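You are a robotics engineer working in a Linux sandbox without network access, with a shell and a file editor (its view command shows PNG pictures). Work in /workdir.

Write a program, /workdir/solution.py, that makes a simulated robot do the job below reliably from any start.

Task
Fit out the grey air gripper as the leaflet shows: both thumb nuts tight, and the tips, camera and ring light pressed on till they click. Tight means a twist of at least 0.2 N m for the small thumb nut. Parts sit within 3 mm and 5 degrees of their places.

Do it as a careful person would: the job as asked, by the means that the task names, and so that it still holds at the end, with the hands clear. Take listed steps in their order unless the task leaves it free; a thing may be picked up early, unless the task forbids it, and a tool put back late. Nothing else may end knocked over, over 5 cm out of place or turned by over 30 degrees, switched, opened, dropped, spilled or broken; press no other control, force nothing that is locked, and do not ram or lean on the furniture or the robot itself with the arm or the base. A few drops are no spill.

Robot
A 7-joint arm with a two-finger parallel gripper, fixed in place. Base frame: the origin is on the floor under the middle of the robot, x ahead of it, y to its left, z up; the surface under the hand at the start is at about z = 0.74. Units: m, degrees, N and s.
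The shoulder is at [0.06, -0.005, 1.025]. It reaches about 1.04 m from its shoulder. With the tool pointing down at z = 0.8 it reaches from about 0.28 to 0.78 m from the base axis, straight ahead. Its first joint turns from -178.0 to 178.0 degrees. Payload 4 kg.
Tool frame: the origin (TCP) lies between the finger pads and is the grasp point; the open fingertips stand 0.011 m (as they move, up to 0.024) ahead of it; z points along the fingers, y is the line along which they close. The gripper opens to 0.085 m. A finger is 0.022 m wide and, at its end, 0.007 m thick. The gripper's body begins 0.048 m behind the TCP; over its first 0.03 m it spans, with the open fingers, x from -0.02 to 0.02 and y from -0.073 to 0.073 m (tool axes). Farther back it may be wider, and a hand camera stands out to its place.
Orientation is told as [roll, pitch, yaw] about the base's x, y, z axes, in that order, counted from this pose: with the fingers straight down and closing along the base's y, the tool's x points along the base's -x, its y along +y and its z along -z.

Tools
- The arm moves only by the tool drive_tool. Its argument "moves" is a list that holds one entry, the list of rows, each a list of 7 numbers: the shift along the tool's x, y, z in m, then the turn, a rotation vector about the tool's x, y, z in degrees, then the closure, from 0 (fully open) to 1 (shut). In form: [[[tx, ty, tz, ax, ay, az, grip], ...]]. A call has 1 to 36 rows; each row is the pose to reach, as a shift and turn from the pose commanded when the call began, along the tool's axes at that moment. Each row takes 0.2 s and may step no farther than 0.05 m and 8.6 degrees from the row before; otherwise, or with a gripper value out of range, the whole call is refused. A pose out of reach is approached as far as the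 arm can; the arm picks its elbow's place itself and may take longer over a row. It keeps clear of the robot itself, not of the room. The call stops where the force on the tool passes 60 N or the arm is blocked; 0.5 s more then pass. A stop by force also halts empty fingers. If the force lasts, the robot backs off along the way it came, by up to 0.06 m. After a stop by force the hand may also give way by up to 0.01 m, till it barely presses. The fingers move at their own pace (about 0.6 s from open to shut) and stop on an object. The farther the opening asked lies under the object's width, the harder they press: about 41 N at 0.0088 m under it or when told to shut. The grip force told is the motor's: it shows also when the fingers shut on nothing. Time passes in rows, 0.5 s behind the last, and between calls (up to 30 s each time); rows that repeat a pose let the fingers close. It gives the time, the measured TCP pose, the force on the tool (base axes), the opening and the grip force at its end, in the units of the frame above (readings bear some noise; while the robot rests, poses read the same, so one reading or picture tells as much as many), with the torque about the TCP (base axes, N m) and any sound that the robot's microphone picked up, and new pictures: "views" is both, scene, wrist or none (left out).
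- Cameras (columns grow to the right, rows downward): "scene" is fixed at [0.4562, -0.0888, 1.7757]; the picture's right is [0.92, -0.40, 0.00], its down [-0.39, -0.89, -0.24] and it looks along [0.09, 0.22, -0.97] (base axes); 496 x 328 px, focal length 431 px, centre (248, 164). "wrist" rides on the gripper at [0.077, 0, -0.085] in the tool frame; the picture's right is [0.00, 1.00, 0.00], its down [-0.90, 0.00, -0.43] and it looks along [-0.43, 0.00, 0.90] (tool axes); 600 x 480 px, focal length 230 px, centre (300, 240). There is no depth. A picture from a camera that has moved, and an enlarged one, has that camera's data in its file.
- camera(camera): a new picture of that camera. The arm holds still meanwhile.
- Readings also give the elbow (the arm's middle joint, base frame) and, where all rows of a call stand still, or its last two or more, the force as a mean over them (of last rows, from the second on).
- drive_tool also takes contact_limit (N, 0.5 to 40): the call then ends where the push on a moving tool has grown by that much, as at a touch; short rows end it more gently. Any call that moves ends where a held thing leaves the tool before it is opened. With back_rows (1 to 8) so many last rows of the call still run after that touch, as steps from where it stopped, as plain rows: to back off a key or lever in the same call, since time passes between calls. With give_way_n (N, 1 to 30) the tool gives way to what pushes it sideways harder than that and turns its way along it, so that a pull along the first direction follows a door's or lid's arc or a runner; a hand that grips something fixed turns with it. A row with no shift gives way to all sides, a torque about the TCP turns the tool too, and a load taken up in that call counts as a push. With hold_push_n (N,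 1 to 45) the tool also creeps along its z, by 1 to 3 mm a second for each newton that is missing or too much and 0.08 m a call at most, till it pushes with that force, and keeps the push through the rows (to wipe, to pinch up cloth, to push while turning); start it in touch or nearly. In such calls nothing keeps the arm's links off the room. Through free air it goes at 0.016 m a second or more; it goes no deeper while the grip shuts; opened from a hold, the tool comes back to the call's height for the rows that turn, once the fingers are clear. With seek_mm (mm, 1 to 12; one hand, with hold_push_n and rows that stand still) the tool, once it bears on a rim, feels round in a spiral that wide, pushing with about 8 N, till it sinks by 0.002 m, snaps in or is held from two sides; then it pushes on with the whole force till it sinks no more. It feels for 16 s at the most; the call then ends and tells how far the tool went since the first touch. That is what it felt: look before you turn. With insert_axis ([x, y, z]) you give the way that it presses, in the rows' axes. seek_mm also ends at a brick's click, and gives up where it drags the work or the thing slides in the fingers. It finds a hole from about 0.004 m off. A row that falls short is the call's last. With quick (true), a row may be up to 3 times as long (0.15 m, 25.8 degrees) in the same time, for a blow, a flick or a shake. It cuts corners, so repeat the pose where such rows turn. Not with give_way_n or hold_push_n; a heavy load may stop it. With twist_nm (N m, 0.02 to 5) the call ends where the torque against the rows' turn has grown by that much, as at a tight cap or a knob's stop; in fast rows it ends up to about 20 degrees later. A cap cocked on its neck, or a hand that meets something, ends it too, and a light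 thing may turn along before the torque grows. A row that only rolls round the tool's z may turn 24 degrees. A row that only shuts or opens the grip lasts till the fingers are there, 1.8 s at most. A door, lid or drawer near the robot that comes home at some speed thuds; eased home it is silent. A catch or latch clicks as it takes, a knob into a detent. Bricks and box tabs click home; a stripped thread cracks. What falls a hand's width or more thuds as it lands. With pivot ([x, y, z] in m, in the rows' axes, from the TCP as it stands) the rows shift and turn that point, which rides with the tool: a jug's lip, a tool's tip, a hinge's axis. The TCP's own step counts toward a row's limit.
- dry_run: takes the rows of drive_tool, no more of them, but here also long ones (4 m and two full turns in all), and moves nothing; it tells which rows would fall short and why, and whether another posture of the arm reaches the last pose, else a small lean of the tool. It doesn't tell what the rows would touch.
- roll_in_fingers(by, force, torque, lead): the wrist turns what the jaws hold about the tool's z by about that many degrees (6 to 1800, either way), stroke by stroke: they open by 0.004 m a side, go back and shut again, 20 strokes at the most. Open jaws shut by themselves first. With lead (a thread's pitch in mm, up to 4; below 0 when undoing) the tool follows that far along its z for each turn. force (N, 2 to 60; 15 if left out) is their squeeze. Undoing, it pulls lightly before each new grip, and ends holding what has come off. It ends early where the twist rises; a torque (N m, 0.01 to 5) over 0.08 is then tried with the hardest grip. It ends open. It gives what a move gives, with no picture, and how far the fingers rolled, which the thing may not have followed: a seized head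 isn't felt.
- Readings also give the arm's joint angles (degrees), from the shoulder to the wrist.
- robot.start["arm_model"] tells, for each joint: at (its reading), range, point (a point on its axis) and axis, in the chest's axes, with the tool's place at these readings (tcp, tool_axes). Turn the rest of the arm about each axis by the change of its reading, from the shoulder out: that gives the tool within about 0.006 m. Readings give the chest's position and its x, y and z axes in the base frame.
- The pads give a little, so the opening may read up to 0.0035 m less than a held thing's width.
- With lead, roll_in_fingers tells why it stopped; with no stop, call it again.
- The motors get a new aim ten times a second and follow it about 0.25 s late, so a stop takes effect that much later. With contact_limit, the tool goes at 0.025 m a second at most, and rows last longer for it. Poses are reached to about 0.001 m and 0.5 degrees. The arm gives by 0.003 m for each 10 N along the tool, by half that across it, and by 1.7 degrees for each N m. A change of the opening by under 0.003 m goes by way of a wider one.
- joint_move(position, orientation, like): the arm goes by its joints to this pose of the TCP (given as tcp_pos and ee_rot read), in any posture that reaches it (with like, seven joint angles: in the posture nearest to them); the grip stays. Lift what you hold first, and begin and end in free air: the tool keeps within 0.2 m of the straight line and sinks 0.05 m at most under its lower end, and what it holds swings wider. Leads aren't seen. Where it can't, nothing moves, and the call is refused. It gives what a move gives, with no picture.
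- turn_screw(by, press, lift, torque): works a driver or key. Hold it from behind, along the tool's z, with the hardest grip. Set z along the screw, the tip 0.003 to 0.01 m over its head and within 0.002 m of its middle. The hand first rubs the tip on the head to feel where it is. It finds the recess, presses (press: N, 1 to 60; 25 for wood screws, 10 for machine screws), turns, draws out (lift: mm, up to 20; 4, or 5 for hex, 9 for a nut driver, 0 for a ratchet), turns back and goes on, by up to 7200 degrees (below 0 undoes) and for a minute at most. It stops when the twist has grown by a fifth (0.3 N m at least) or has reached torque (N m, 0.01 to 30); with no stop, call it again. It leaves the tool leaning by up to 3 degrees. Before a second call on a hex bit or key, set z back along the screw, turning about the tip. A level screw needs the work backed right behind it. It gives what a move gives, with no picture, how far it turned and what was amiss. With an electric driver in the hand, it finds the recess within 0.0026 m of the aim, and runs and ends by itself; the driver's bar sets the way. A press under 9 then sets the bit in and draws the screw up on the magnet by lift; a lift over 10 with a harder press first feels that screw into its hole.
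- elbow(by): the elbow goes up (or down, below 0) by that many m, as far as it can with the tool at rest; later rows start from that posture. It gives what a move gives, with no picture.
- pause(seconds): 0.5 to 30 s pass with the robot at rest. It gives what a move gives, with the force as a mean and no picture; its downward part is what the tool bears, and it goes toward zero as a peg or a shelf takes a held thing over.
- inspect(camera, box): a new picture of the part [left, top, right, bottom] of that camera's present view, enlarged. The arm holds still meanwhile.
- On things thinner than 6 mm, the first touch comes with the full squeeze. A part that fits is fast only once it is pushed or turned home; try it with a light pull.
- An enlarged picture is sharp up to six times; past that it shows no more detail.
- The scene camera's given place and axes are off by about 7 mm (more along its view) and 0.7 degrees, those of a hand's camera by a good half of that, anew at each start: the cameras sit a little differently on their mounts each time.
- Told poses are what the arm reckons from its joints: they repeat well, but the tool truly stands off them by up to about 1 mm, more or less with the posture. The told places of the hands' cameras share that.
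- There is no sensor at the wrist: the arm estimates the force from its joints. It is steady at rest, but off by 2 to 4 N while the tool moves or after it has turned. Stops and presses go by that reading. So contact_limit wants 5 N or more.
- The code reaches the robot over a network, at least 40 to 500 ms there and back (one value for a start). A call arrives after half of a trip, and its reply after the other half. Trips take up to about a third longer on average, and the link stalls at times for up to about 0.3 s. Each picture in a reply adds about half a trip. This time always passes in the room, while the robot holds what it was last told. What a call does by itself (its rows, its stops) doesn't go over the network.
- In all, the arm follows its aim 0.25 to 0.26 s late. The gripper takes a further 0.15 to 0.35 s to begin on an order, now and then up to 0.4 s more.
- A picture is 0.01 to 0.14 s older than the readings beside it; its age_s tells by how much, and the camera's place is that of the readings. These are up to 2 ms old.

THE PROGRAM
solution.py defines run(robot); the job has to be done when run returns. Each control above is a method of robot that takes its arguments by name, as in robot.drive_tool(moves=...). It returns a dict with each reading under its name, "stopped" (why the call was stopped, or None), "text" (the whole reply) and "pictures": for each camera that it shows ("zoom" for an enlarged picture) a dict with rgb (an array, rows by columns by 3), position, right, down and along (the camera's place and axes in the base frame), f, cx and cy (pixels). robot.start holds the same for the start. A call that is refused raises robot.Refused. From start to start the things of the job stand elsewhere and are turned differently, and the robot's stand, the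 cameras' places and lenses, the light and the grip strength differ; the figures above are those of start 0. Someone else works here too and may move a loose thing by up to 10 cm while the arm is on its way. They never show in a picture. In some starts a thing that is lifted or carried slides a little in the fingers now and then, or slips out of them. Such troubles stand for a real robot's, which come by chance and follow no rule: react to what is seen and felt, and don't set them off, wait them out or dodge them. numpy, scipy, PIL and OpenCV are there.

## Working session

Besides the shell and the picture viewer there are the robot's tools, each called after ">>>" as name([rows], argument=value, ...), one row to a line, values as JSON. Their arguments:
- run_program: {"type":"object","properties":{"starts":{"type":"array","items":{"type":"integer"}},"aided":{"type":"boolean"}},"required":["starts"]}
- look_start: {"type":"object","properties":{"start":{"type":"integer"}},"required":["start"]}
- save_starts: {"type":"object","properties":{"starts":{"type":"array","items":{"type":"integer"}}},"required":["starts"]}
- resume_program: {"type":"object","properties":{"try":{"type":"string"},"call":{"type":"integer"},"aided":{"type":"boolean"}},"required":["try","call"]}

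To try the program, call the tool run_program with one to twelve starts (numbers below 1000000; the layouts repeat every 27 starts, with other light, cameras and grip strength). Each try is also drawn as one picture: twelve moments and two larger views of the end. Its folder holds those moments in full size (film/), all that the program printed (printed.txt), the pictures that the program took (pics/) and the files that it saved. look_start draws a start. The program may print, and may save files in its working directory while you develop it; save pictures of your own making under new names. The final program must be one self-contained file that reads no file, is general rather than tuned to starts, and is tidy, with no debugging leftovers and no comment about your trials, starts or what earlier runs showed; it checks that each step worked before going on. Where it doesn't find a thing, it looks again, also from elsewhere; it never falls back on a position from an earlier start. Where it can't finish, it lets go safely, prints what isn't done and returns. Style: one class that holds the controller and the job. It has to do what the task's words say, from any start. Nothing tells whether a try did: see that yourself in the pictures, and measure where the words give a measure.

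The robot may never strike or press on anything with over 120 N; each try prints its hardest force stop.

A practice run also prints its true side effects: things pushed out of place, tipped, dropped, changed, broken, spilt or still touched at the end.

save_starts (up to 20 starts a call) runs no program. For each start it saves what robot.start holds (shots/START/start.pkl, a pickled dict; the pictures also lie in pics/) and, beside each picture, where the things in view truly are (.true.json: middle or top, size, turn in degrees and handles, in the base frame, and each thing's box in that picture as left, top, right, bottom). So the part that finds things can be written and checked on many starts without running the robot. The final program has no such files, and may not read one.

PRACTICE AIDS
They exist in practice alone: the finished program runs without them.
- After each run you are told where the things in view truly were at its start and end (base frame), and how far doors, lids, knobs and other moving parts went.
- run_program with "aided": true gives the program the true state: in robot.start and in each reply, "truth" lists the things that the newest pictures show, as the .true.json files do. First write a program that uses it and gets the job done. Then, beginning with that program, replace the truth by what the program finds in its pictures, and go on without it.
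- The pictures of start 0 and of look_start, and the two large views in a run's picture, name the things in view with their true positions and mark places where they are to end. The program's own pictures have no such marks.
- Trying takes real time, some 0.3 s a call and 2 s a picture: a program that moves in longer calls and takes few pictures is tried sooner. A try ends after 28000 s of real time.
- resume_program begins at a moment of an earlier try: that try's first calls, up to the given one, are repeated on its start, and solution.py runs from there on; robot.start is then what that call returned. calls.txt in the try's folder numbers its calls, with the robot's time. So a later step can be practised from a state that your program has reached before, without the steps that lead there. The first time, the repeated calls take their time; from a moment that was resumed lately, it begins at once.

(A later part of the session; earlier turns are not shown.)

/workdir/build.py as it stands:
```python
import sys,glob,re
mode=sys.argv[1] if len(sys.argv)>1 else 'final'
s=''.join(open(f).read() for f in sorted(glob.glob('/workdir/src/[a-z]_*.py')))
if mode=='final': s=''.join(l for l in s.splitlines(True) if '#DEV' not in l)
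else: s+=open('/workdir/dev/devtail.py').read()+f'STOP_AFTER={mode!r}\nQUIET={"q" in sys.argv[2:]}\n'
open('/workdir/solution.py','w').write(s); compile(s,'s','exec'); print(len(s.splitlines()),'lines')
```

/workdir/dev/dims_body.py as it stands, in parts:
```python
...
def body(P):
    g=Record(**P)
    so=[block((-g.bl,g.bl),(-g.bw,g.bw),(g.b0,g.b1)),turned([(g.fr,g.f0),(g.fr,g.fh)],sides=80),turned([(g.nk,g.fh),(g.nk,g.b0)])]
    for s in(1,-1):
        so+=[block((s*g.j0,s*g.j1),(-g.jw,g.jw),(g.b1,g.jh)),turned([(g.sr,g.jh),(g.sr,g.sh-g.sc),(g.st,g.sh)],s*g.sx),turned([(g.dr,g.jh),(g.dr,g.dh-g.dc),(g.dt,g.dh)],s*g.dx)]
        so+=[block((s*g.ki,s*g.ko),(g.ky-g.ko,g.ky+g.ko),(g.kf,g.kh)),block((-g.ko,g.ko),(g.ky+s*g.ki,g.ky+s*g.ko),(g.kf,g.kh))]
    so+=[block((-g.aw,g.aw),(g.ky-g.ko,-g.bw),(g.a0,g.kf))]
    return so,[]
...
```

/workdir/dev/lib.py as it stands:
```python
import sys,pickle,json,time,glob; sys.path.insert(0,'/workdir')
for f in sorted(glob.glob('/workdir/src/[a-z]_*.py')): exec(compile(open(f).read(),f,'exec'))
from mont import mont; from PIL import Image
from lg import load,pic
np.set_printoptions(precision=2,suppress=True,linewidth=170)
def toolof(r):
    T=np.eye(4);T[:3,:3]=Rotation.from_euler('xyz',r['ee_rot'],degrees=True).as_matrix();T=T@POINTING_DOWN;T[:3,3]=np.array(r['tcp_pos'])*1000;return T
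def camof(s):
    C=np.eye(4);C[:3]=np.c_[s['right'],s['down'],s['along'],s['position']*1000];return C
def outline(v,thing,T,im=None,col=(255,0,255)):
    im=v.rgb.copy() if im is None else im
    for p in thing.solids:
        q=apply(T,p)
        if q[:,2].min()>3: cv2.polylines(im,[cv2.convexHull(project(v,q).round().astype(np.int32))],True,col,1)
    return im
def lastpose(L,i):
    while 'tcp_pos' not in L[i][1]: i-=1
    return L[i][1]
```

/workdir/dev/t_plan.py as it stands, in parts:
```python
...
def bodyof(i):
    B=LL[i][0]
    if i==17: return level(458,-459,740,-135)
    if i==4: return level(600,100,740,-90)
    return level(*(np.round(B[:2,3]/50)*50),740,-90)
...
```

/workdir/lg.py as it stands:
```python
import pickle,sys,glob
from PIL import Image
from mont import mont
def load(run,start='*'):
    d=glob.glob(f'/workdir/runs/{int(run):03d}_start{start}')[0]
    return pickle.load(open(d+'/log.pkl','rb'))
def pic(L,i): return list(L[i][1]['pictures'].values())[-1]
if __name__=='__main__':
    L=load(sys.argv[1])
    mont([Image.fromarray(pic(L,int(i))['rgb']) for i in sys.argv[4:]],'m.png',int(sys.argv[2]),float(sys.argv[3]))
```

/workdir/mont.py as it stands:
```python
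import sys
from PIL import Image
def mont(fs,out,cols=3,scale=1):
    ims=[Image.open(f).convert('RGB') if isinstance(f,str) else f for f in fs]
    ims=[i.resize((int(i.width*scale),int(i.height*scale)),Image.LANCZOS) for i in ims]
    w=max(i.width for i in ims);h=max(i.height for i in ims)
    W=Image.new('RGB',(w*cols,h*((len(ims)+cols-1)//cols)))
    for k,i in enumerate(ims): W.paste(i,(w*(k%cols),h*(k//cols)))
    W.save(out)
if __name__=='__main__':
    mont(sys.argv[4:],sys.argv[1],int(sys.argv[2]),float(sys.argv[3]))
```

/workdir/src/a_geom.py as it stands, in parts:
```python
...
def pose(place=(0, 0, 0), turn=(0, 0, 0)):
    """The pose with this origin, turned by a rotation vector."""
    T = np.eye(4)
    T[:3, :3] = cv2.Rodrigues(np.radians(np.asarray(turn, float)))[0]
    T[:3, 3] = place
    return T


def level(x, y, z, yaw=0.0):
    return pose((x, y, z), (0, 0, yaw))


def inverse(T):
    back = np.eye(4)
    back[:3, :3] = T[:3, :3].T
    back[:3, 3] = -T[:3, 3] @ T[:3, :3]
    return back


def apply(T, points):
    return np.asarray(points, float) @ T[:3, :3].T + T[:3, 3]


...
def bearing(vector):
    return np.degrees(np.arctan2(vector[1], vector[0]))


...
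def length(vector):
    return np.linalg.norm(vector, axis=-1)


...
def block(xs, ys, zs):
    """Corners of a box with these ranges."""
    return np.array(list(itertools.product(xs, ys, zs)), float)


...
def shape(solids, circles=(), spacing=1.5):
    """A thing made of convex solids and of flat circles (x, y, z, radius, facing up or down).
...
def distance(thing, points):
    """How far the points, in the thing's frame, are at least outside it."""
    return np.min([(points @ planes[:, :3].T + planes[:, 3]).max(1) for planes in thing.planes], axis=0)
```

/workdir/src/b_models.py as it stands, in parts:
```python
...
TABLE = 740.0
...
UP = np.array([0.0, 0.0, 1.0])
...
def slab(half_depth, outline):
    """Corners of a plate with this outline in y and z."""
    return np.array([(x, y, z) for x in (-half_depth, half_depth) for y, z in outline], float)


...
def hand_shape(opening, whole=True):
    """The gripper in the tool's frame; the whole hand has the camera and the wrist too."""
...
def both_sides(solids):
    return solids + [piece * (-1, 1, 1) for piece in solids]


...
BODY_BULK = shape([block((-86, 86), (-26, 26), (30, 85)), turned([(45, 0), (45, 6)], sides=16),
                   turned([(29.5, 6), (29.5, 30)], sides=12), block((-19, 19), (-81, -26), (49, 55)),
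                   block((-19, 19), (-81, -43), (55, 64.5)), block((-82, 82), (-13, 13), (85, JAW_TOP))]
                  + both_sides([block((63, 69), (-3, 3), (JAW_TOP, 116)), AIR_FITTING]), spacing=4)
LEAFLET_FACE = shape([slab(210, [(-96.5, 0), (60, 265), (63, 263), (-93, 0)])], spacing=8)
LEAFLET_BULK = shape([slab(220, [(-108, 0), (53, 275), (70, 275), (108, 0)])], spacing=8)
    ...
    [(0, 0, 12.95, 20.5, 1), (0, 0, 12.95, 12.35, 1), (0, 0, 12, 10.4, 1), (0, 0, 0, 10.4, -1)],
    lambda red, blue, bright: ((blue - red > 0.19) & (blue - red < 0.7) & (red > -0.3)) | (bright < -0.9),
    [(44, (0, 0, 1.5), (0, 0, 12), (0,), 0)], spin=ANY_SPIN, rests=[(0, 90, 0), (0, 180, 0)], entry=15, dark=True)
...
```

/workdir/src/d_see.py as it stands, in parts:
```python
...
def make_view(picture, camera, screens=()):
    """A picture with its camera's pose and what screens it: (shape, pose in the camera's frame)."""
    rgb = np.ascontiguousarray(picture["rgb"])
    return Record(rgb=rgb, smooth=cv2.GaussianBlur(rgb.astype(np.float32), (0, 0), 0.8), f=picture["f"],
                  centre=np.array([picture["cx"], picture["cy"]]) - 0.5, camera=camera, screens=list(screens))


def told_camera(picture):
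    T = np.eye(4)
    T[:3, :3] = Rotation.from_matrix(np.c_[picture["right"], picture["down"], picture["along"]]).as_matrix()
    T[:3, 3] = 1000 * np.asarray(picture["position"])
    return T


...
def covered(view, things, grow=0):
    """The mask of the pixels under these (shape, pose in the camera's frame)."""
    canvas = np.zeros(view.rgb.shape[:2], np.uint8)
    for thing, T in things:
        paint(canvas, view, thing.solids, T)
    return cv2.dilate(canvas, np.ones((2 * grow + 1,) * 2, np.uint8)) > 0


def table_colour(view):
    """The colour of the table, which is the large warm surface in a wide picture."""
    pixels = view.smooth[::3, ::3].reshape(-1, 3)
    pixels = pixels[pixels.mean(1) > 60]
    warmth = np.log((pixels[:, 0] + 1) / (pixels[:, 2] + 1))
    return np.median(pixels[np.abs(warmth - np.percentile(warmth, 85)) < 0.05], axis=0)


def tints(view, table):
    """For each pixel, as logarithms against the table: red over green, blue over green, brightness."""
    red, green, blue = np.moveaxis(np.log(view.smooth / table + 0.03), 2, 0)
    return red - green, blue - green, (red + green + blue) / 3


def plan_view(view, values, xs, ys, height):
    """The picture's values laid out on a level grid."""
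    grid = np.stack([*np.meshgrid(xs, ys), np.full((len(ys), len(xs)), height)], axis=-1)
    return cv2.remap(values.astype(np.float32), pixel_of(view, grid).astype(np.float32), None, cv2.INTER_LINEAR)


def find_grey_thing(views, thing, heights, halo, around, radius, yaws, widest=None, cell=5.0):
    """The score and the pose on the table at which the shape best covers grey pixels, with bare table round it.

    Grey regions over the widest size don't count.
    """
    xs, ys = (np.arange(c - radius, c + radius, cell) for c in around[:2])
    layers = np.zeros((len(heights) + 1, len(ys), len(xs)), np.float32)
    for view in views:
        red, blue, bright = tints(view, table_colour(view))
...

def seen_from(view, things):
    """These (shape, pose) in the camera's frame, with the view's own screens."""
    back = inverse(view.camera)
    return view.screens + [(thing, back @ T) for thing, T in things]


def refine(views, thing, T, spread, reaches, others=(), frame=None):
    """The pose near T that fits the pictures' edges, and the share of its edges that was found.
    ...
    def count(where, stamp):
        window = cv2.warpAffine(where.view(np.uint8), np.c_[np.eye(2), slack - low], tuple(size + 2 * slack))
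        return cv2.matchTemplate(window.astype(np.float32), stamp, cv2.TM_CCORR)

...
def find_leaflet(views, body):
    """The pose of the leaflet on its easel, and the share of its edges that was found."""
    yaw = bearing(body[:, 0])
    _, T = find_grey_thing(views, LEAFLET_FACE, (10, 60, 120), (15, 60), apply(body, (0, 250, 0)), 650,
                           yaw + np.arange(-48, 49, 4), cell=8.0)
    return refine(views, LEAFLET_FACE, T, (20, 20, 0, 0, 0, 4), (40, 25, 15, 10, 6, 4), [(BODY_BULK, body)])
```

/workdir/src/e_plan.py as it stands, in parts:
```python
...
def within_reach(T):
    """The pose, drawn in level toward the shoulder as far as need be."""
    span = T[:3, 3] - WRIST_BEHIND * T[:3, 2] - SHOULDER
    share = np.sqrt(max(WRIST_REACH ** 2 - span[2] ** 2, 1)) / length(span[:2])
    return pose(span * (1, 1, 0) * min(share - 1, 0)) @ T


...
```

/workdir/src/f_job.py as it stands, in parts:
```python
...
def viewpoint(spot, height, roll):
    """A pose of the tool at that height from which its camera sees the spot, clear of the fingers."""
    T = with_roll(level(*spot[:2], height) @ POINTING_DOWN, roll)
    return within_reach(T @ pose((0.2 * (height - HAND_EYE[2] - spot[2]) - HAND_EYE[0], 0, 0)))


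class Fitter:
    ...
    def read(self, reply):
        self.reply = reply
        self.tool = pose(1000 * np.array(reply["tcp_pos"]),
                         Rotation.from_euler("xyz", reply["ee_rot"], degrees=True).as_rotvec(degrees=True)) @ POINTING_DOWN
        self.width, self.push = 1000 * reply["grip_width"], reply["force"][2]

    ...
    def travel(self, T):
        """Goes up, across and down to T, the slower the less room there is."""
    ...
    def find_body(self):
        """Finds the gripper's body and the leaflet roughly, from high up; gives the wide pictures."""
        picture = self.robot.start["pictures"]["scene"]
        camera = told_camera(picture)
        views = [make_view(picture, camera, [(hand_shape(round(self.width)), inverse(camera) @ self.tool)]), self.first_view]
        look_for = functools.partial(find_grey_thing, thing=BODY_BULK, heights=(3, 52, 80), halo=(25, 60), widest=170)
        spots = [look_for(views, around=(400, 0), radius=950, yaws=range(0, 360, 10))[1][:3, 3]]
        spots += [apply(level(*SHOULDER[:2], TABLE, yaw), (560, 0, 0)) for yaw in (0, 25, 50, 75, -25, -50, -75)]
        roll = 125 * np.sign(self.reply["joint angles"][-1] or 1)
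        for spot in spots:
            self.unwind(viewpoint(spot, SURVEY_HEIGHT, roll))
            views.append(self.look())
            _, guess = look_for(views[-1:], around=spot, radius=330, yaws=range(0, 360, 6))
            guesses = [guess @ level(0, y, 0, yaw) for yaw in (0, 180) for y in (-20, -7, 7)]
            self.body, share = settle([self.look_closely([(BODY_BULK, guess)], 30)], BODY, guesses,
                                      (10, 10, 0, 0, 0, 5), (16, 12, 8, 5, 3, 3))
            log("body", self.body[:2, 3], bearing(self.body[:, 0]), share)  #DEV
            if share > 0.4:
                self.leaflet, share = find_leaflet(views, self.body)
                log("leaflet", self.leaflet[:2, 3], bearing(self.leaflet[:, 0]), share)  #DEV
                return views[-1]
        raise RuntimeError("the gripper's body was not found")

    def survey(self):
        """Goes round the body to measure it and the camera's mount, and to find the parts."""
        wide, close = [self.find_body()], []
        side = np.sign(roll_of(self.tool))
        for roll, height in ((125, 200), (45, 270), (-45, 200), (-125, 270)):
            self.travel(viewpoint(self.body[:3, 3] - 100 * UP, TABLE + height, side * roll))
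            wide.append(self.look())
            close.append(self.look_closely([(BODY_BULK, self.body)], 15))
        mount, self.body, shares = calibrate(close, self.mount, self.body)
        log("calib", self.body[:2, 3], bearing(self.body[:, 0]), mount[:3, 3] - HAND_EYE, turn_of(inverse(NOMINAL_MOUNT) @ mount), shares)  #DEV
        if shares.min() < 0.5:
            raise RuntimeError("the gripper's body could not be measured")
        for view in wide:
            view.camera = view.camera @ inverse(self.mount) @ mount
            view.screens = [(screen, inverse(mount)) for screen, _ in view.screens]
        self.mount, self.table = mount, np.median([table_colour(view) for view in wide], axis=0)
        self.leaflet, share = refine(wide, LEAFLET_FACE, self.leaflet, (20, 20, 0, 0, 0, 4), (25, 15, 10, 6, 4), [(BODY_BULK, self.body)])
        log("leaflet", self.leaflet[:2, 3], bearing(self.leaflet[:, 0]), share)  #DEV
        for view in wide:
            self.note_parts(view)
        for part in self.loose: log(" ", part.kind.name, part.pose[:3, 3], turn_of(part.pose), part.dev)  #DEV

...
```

>>> run_program(starts=[0,4], aided=true)

```text
start 0: the program ran to its end; ended at 21 s after 17 calls; force stops 0; side effects: none; picture: runs/010_start0/film.png
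truly, at the start (base frame, m): gripper finger middle [0.683, 0.259, 0.773], turned -82.0 degrees; gripper finger middle [0.566, 0.021, 0.773], turned 177.0 degrees; small thumb nut middle [0.564, 0.263, 0.747], turned -162.0 degrees; rubber tip middle [0.714, -0.039, 0.753], turned -61.0 degrees; small thumb nut middle [0.54, 0.188, 0.747], turned -49.0 degrees; rubber tip middle [0.619, -0.194, 0.753], turned 126.0 degrees; small camera middle [0.447, 0.341, 0.767], turned 51.0 degrees; ring light middle [0.679, -0.21, 0.746], turned 17.0 degrees
truly, at the end (base frame, m): gripper finger middle [0.683, 0.259, 0.773], turned -82.0 degrees; gripper finger middle [0.566, 0.021, 0.773], turned 177.0 degrees; small thumb nut middle [0.564, 0.263, 0.747], turned -162.0 degrees; rubber tip middle [0.714, -0.039, 0.753], turned -61.0 degrees; small thumb nut middle [0.54, 0.188, 0.747], turned -49.0 degrees; rubber tip middle [0.619, -0.194, 0.753], turned 126.0 degrees; small camera middle [0.447, 0.341, 0.767], turned 51.0 degrees; ring light middle [0.679, -0.21, 0.746], turned 17.0 degrees; leaflet middle [0.936, 0.077, 0.873], turned -76.0 degrees
[3 4s] body [650.07  55.74] -89.95 0.87
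[3 4s] leaflet [729.95  60.26] -100.24 0.19
[17 21s] calib [649.72  50.34] -90.34 [-2.13 -0.94 -1.73] [-0.11 -0.27  0.25] [0.83 0.85 0.79 0.83]
[17 21s] leaflet [737.01  56.51] -99.98 0.09
[17 21s]   rubber tip [ 617.37 -193.87  740.  ] [ 0.    0.   -0.81] (np.float32(0.49), np.float64(0.97))
[17 21s]   thumb nut [540.97 188.34 740.  ] [ 0.    0.   -3.21] (np.float32(0.93), np.float64(0.98))
[17 21s]   thumb nut [564.76 263.64 740.  ] [ 0.    0.   -1.78] (np.float32(0.87), np.float64(0.99))
[17 21s]   finger [678.56 310.08 740.  ] [ 0.    0.   95.48] (np.float32(0.48), np.float64(0.95))
[17 21s]   finger [564.9  21.8 740. ] [  0.     0.   176.22] (np.float32(0.81), np.float64(0.95))
[17 21s]   camera [448.24 342.92 740.  ] [ 0.    0.   47.92] (np.float32(0.86), np.float64(0.81))
[17 21s]   ring light [673.94 292.63 762.  ] [ 9.27 89.65 -9.27] (np.float32(0.51), np.float64(0.74))

start 4: the program ran to its end; ended at 22 s after 17 calls; force stops 0; side effects: none; picture: runs/010_start4/film.png
truly, at the start (base frame, m): gripper finger middle [0.53, 0.374, 0.773], turned 120.0 degrees; gripper finger middle [0.501, 0.148, 0.773], turned 161.0 degrees; small thumb nut middle [0.703, 0.195, 0.747], turned -110.0 degrees; rubber tip middle [0.747, 0.415, 0.753], turned 81.0 degrees; small thumb nut middle [0.597, -0.199, 0.747], turned 10.0 degrees; rubber tip middle [0.443, 0.066, 0.753], turned 53.0 degrees; small camera middle [0.527, 0.039, 0.767], turned -155.0 degrees; ring light middle [0.67, 0.027, 0.746], turned 122.0 degrees
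truly, at the end (base frame, m): gripper finger middle [0.53, 0.374, 0.773], turned 120.0 degrees; gripper finger middle [0.501, 0.148, 0.773], turned 161.0 degrees; small thumb nut middle [0.703, 0.195, 0.747], turned -110.0 degrees; rubber tip middle [0.747, 0.415, 0.753], turned 81.0 degrees; small thumb nut middle [0.597, -0.199, 0.747], turned 10.0 degrees; rubber tip middle [0.443, 0.066, 0.753], turned 53.0 degrees; small camera middle [0.527, 0.039, 0.767], turned -155.0 degrees; ring light middle [0.67, 0.027, 0.746], turned 122.0 degrees; leaflet middle [0.853, 0.053, 0.873], turned -85.0 degrees
oat32(0.56), np.float64(0.47))
[17 22s]   ring light [528.51 356.63 762.  ] [-17.24  88.79  17.24] (np.float32(0.46), np.float64(0.67))
[17 22s]   rubber tip [442.84  62.35 740.  ] [ 0.    0.   -0.93] (np.float32(0.63), np.float64(0.98))
[17 22s]   ring light [843.99  36.32 762.  ] [-65.39  71.69  65.39] (np.float32(0.54), np.float64(0.88))
[17 22s]   ring light [1155.53  277.92  762.  ] [-53.76  77.87  53.76] (np.float32(0.46), np.float64(0.58))
[17 22s]   finger [523.77 373.25 740.  ] [  0.     0.   121.44] (np.float32(0.74), np.float64(0.92))
[17 22s]   ring light [855.9  168.89 762.  ] [-8.87 89.68  8.87] (np.float32(0.57), np.float64(0.44))
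[17 22s]   ring light [796.06 216.12 762.  ] [-70.62  68.41  70.62] (np.float32(0.61), np.float64(0.64))
[17 22s]   ring light [825.73  18.54 740.  ] [0.   0.   0.84] (np.float32(0.47), np.float64(0.47))
[17 22s]   ring light [828.01  -6.06 762.  ] [-18.09  88.67  18.09] (np.float32(0.5), np.float64(0.45))
[17 22s]   ring light [813.84  14.97 762.  ] [-40.59  83.2   40.59] (np.float32(0.51), np.float64(0.78))
[17 22s]   ring light [ 831.88 -115.18  762.  ] [-113.38   25.25  113.38] (np.float32(0.53), np.float64(0.53))
[17 22s]   thumb nut [ 602.61 -198.5   740.  ] [0.   0.   3.07] (np.float32(0.92), np.float64(0.98))
[17 22s]   thumb nut [701.05 197.63 740.  ] [0.   0.   2.27] (np.float32(0.88), np.float64(1.0))
[17 22s]   rubber tip [739.04 414.05 747.5 ] [-59.57  74.96  59.57] (np.float32(0.63), np.float64(0.87))
[17 22s]   camera [528.21  37.74 740.  ] [ 0.    0.   27.34] (np.float32(0.82), np.float64(0.87))
[17 22s]   finger [500.74 147.05 740.  ] [  0.    0.  162.2] (np.float32(0.71), np.float64(0.95))
[17 22s]   thumb nut [709.   200.86 752.8 ] [ 111.72   27.7  -111.72] (np.float32(0.76), np.float64(0.76))
[17 22s]   camera [818.75  13.92 740.  ] [ 0.   0.  -3.3] (np.float32(0.51), np.float64(0.46))
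[17 22s]   ring light [836.68 -31.52 740.  ] [0.   0.   0.79] (np.float32(0.65), np.float64(0.53))
[17 22s]   ring light [840.62  59.52 762.  ] [-75.25  65.23  75.25] (np.float32(0.55), np.float64(0.92))
[17 22s]   ring light [828.64 247.21 740.  ] [ 0.    0.   -3.15] (np.float32(0.54), np.float64(0.55))
[17 22s]   ring light [886.64   7.03 762.  ] [-68.74  69.63  68.74] (np.float32(0.57), np.float64(0.78))
[17 22s]   ring light [855.8  110.35 762.  ] [-64.86  72.    64.86] (np.float32(0.46), np.float64(0.5))
[17 22s]   ring light [ 841.03 -103.94  740.  ] [ 0.    0.   -0.37] (np.float32(0.47), np.float64(0.48))
```

```bash
cd /workdir && wc -l src/*.py && python mont.py m.png 4 0.8 $(ls runs/010_start0/pics/*.png | tail -n +3) $(ls runs/010_start4/pics/*wrist.png | tail -n +1)
```

```text
  147 src/a_geom.py
  126 src/b_models.py
   88 src/c_fit.py
  247 src/d_see.py
  312 src/e_plan.py
  498 src/f_job.py
 1418 total
```

View /workdir/m.png

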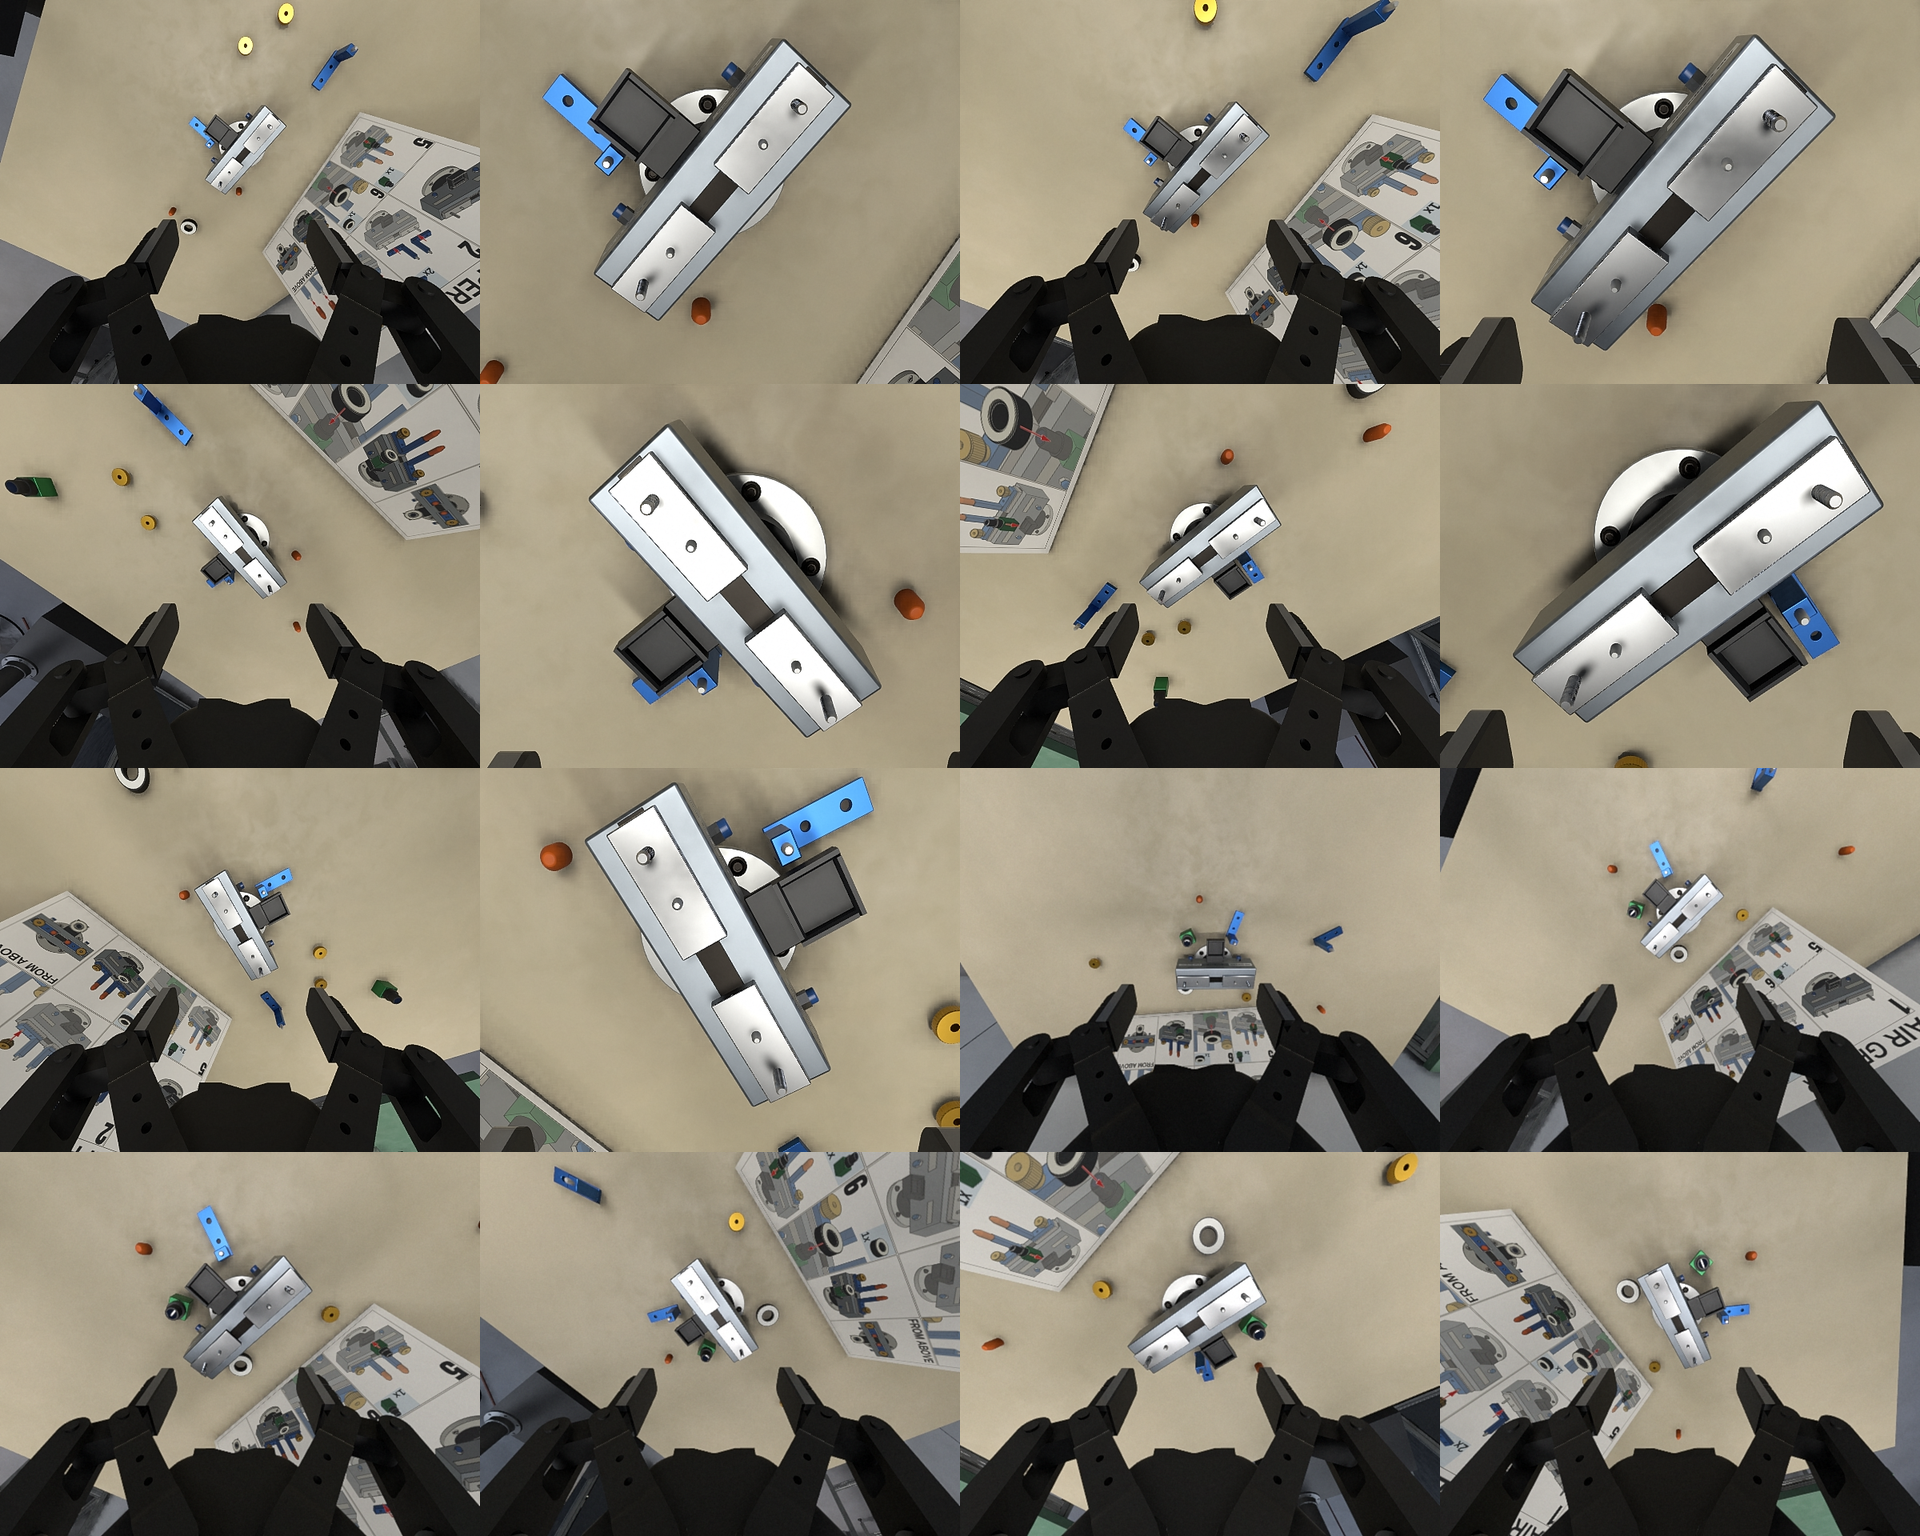

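```bash
cd /workdir && python - <<'E'
s=open('src/d_see.py').read()
a=s.index('def find_grey_thing'); b=s.index('def seen_from')
s=s[:a]+'''def find_grey_thing(views, thing, surround, heights, around, radius, yaws, widest=None, cell=5.0):
    """The pose on the table at which the shape best covers grey pixels, and its surround bare table.

    Both are compared with the pictures in slices at these heights. Grey regions over the widest size don't count.
    """
    xs, ys = (np.arange(c - radius, c + radius, cell) for c in around[:2])
    layers = np.zeros((len(heights), len(ys), len(xs)), np.float32)
    for view in views:
        red, blue, bright = tints(view, table_colour(view))
        grey = np.where((blue - red > 0.15) | (bright < -1.0), 1.0, -1.0) * ~covered(view, view.screens, 4)
        for layer, z in zip(layers, heights):
            plan = plan_view(view, grey, xs, ys, TABLE + z)
            if widest and z:
                disc = cv2.getStructuringElement(cv2.MORPH_ELLIPSE, (int(widest / cell),) * 2)
                plan[(cv2.morphologyEx((plan >= 0).astype(np.uint8), cv2.MORPH_OPEN, disc) > 0) & (plan > 0)] = 0
            layer += plan
    half = int(length(surround.corners[:, :2]).max() / cell) + 1
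    flat = np.array([(x, y, 0) for y in range(-half, half + 1) for x in range(-half, half + 1)]) * cell
    inside, outside = (np.array([(distance(solid, flat + (0, 0, z)) < cell / 2).reshape(2 * half + 1, -1) for z in heights])
                       for solid in (thing, surround))
    best = (-np.inf, None)
    for yaw in yaws:
        spin = cv2.getRotationMatrix2D((half, half), -float(yaw), 1)
        score = sum(cv2.filter2D(layer, -1, cv2.warpAffine(kernel, spin, kernel.shape), borderType=cv2.BORDER_CONSTANT)
                    for layer, kernel in zip(layers, inside / inside.sum() - outside / outside.sum()))
        row, column = np.unravel_index(score.argmax(), score.shape)
        if score[row, column] > best[0]:
            best = (score[row, column], level(xs[column], ys[row], TABLE, yaw))
    return best[1]


'''+s[b:]
s=s.replace('''    _, T = find_grey_thing(views, LEAFLET_FACE, (10, 60, 120), (15, 60), apply(body, (0, 250, 0)), 650,
                           yaw + np.arange(-48, 49, 4), cell=8.0)''','''    T = find_grey_thing(views, LEAFLET_FACE, LEAFLET_SURROUND, (0, 15, 35, 70, 110, 150), apply(body, (0, 250, 0)), 650,
                        yaw + np.arange(-48, 49, 3), cell=8.0)''').replace("(40, 25, 15, 10, 6, 4), [(BODY_BULK, body)])","(20, 14, 10, 6, 4), [(BODY_BULK, body)])").replace("return refine(views, LEAFLET_FACE","return refine(views[1:], LEAFLET_FACE")
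open('src/d_see.py','w').write(s)
s=open('src/b_models.py').read()
s=s.replace("LEAFLET_FACE =","""BODY_SURROUND = shape([block((-110, 110), (62, 95), (-1, 1)), block((-60, 60), (-140, -106), (-1, 1))]
                      + both_sides([block((111, 146), (-70, 70), (-1, 1)), block((52, 111), (-100, -62), (-1, 1))]),
                      spacing=50)
LEAFLET_SURROUND = shape([block((-240, 240), (-150, -108), (-1, 1))]
                         + both_sides([slab(20, [(-96.5, 0), (60, 265), (63, 263), (-93, 0)]) + (240, 0, 0)]), spacing=50)
LEAFLET_FACE =""")
open('src/b_models.py','w').write(s)
s=open('src/f_job.py').read()
s=s.replace("heights=(3, 52, 80), halo=(25, 60), widest=170","surround=BODY_SURROUND, heights=(0, 52, 80), widest=170").replace("yaws=range(0, 360, 10))[1][:3, 3]]","yaws=range(0, 360, 10))[:3, 3]]").replace("_, guess = look_for","guess = look_for")
s=s.replace('''        for roll, height in ((125, 200), (45, 270), (-45, 200), (-125, 270)):
            self.travel(viewpoint(self.body[:3, 3] - 100 * UP, TABLE + height, side * roll))
''','''        for roll, height in ((125, 210), (45, 300), (-45, 210), (-125, 300)):
            T = viewpoint(self.body[:3, 3], TABLE + height, side * roll)
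            self.travel(within_reach(T @ pose((20, -50 * np.sign(side * roll), 0))))
''')
open('src/f_job.py','w').write(s)
E
cd dev; cat >> lib.py <<'E'
def log(*a): print(*[f"{x:.2f}" if isinstance(x,(float,np.floating)) else x for x in a])
STOP_AFTER=None
def loadlog(run,start='*'):
    L=pickle.load(open(glob.glob(f'/workdir/runs/{int(run):03d}_start{start}/log.pkl')[0],'rb'))
    for n,k,r in L:
        if isinstance(r,dict):
            for p in r['pictures'].values(): p['rgb']=cv2.imdecode(p['rgb'],1)
    return L
E
cat > t.py <<'E'
from t_plan import *
ims=[]
for i in range(20):
    d=pickle.load(open(f'/workdir/shots/{i}/start.pkl','rb'));T=toolof(d)
    s=d['pictures']['scene'];C=told_camera(s)
    M=inverse(T)@told_camera(d['pictures']['wrist'])
    vs=make_view(s,C,[(hand_shape(85),inverse(C)@T)]); vw=make_view(d['pictures']['wrist'],T@M,[(hand_shape(85,False),inverse(M))])
    B=find_grey_thing([vs,vw],BODY_BULK,BODY_SURROUND,(0,52,80),(400,0),950,range(0,360,10),170)
    Lf,sh=find_leaflet([vs,vw],bodyof(i))
    print(i,M[:3,3],(B-bodyof(i))[:2,3],round(bearing(B[:,0])),Lf[:2,3].round(),round(bearing(Lf[:,0])),round(sh,2))
    ims.append(Image.fromarray(outline(vs,LEAFLET_FACE,inverse(C)@Lf)))
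mont(ims,'../m.png',5,.7)
E
python t.py
```

```text
0 [ 77.3   1.6 -84. ] [-10.   0.] -90 [934.  83.] -76 0.72
1 [ 78.6   0.3 -83.7] [0. 0.] -90 [1156.  479.] -90 0.8
2 [ 76.2  -1.1 -83.8] [ 5. -5.] -90 [902.  71.] -95 0.7
3 [ 78.    -0.86 -84.1 ] [10. -5.] -90 [1181.  349.] -79 0.28
4 [ 76.1  -2.  -83.2] [-5. -5.] -80 [1105.   49.] -100 0.35
5 [ 76.2   -1.49 -84.1 ] [-5. 25.] -100 [1172.  419.] -110 0.12
6 [ 78.05   1.25 -84.06] [15.  5.] -90 [983. 170.] -142 0.27
7 [ 77.15  -2.   -83.73] [10.  0.] -90 [1195.  288.] -91 0.62
8 [ 76.     1.67 -84.04] [-10.   0.] 90 [983.  67.] -102 0.94
9 [ 78.05   0.85 -84.24] [  5. -20.] -90 [923.  92.] -70 0.46
10 [ 78.5   -0.36 -83.6 ] [0. 5.] -90 [1015.  -26.] -88 0.3
11 [ 78.5  -0.1 -83.6] [ 30. -10.] -80 [1158.  170.] -89 0.68
12 [ 77.9   0.4 -84. ] [0. 5.] -90 [1250.  248.] -91 0.84
13 [ 75.25   0.03 -83.73] [5. 5.] -90 [923. -74.] -103 0.76
14 [ 75.1   -0.63 -83.8 ] [-10.   5.] -90 [938. 114.] -89 0.82
15 [ 75.4   0.2 -83.9] [  0. -15.] 120 [ 925. -173.] -85 0.86
16 [ 75.6  -0.3 -84.2] [ 10. -10.] -90 [928.  89.] -94 0.39
17 [ 75.7    1.65 -83.8 ] [ 17. -16.] 50 [1067.  -42.] -91 0.09
18 [ 75.1  -0.5 -83.7] [-10.  -5.] 100 [ 924. -198.] -82 0.73
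19 [ 75.55  -0.1  -83.73] [5. 0.] -90 [894. 150.] -83 0.77
```

View /workdir/m.png

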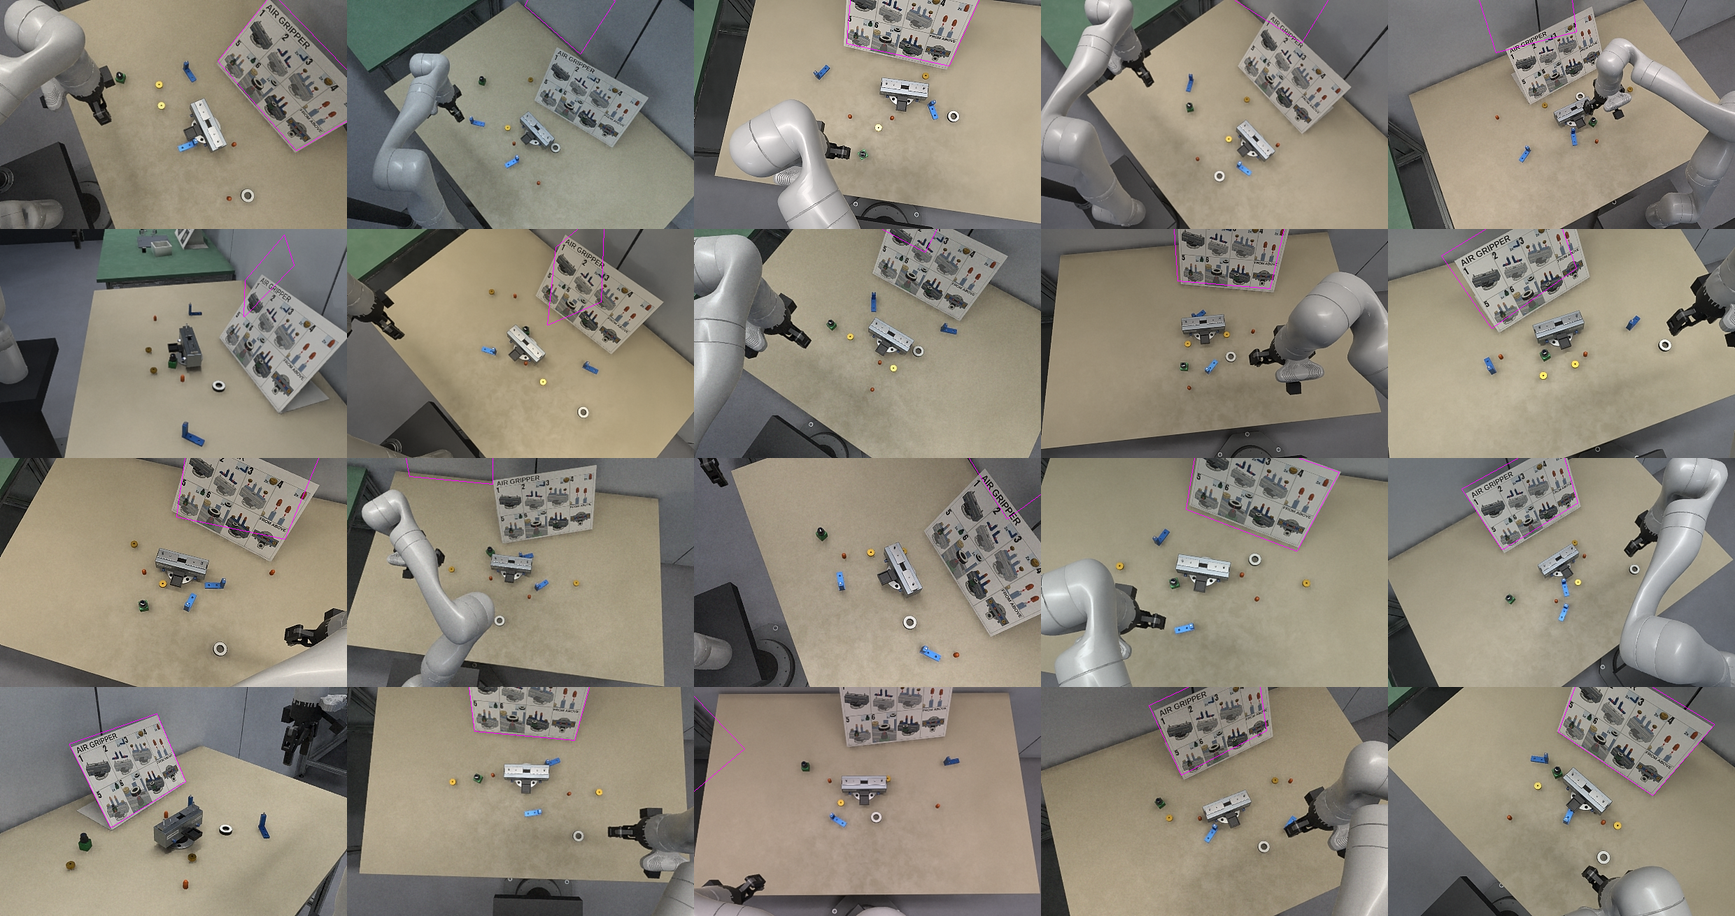

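```bash
cd /workdir/dev; cat > t2.py <<'E'
from t_plan import *
ims=[]
for i in (1,4,6,9,10,17):
  for c in ('scene','wrist'):
    d=pickle.load(open(f'/workdir/shots/{i}/start.pkl','rb'))
    v=make_view(d['pictures'][c],np.eye(4)); r,b,br=tints(v,table_colour(v))
    im=cv2.applyColorMap(np.clip((b-r+.1)/.5*255,0,255).astype(np.uint8),cv2.COLORMAP_JET)[...,::-1]
    ims.append(Image.fromarray(im).resize((496,328)))
mont(ims,'../m.png',4,.85)
E
python t2.py
```

```text
(no output)
```

View /workdir/m.png

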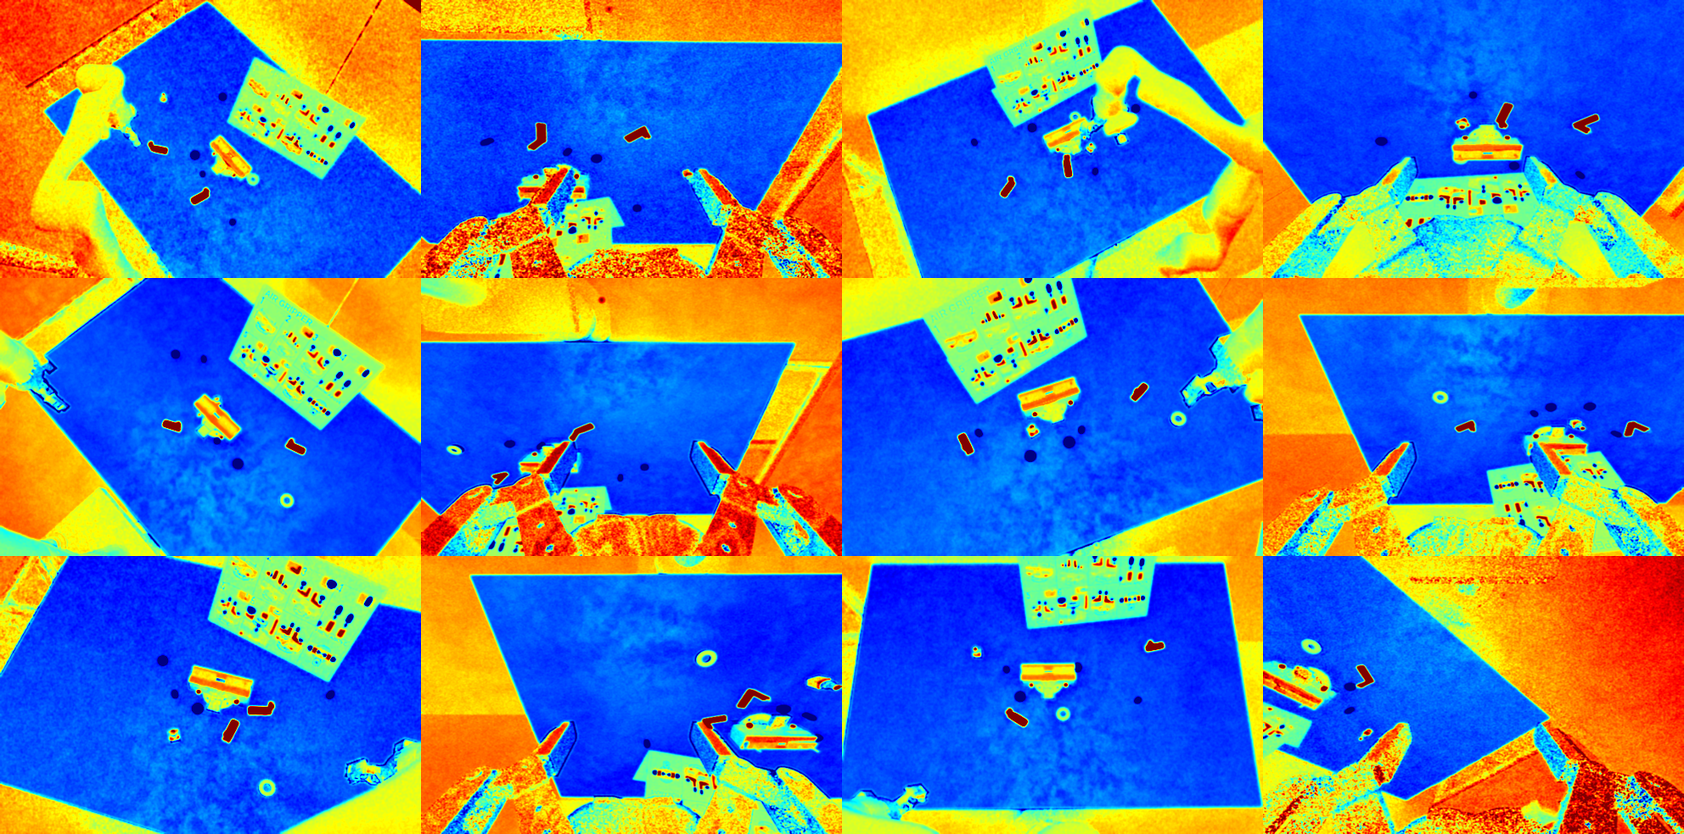

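```bash
cd /workdir && python - <<'E'
s=open('src/d_see.py').read()
s=s.replace('''def find_grey_thing(views, thing, surround, heights,''','''def is_grey(red, blue, bright):
    return (blue - red > 0.19) | (bright < -1.0)


def is_white(red, blue, bright):
    return (blue - red > 0.075) & (blue - red < 0.195) & (bright > -1.0)


def find_large_thing(views, colour, thing, surround, heights,''').replace("best covers grey pixels, and its surround bare table.","best covers pixels of that colour, and its surround none.").replace("Grey regions over","Regions over")
s=s.replace('''        red, blue, bright = tints(view, table_colour(view))
        grey = np.where((blue - red > 0.15) | (bright < -1.0), 1.0, -1.0) * ~covered(view, view.screens, 4)
''','''        votes = np.where(colour(*tints(view, table_colour(view))), 1.0, -1.0) * ~covered(view, view.screens, 4)
''').replace("plan_view(view, grey,","plan_view(view, votes,").replace("T = find_grey_thing(views, LEAFLET_FACE","T = find_large_thing(views, is_white, LEAFLET_FACE")
open('src/d_see.py','w').write(s)
s=open('src/f_job.py').read()
s=s.replace("functools.partial(find_grey_thing, ","functools.partial(find_large_thing, colour=is_grey, ")
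open('src/f_job.py','w').write(s)
s=open('src/b_models.py').read()
s=s.replace("((blue - red > 0.19) & (blue - red < 0.7) & (red > -0.3))","((blue - red > 0.08) & (blue - red < 0.5) & (red > -0.3))")
open('src/b_models.py','w').write(s)
E
cd dev; sed -i 's/find_grey_thing(\[vs,vw\],/find_large_thing([vs,vw],is_grey,/' t.py; python t.py; cd ..; python build.py survey q
```

```text
0 [ 77.3   1.6 -84. ] [-5.  0.] -90 [934.  83.] -76 0.72
1 [ 78.6   0.3 -83.7] [0. 0.] -90 [867.  49.] -76 0.83
2 [ 76.2  -1.1 -83.8] [  5. -10.] -90 [903.  85.] -95 0.97
3 [ 78.    -0.86 -84.1 ] [10. -5.] 90 [899.   6.] -92 0.72
4 [ 76.1  -2.  -83.2] [ 5. -5.] -80 [846. 118.] -85 0.7
5 [ 76.2   -1.49 -84.1 ] [-5. 30.] -100 [991. -85.] -80 0.89
6 [ 78.05   1.25 -84.06] [15.  5.] -90 [924.  45.] -86 0.68
7 [ 77.15  -2.   -83.73] [15.  0.] -90 [976.   7.] -89 0.86
8 [ 76.     1.67 -84.04] [-5.  0.] 90 [983.  67.] -102 0.94
9 [ 78.05   0.85 -84.24] [ 10. -20.] -90 [887.  52.] -74 0.45
10 [ 78.5   -0.36 -83.6 ] [ 5. 10.] -90 [971. -21.] -106 0.76
11 [ 78.5  -0.1 -83.6] [30. -5.] -90 [ 883. -328.] -73 0.88
12 [ 77.9   0.4 -84. ] [0. 5.] -90 [960. -94.] -88 1.0
13 [ 75.25   0.03 -83.73] [10.  0.] -90 [923. -73.] -103 0.75
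14 [ 75.1   -0.63 -83.8 ] [-5.  5.] -90 [938. 114.] -89 0.82
15 [ 75.4   0.2 -83.9] [  5. -15.] 100 [ 925. -173.] -85 0.86
16 [ 75.6  -0.3 -84.2] [ 15. -15.] -90 [927. 106.] -94 0.8
17 [ 75.7    1.65 -83.8 ] [ 17. -21.] 50 [ 602. -788.] -129 1.0
18 [ 75.1  -0.5 -83.7] [-5.  0.] 100 [ 915. -195.] -84 0.88
19 [ 75.55  -0.1  -83.73] [5. 5.] -90 [894. 149.] -83 0.83
1466 lines
```

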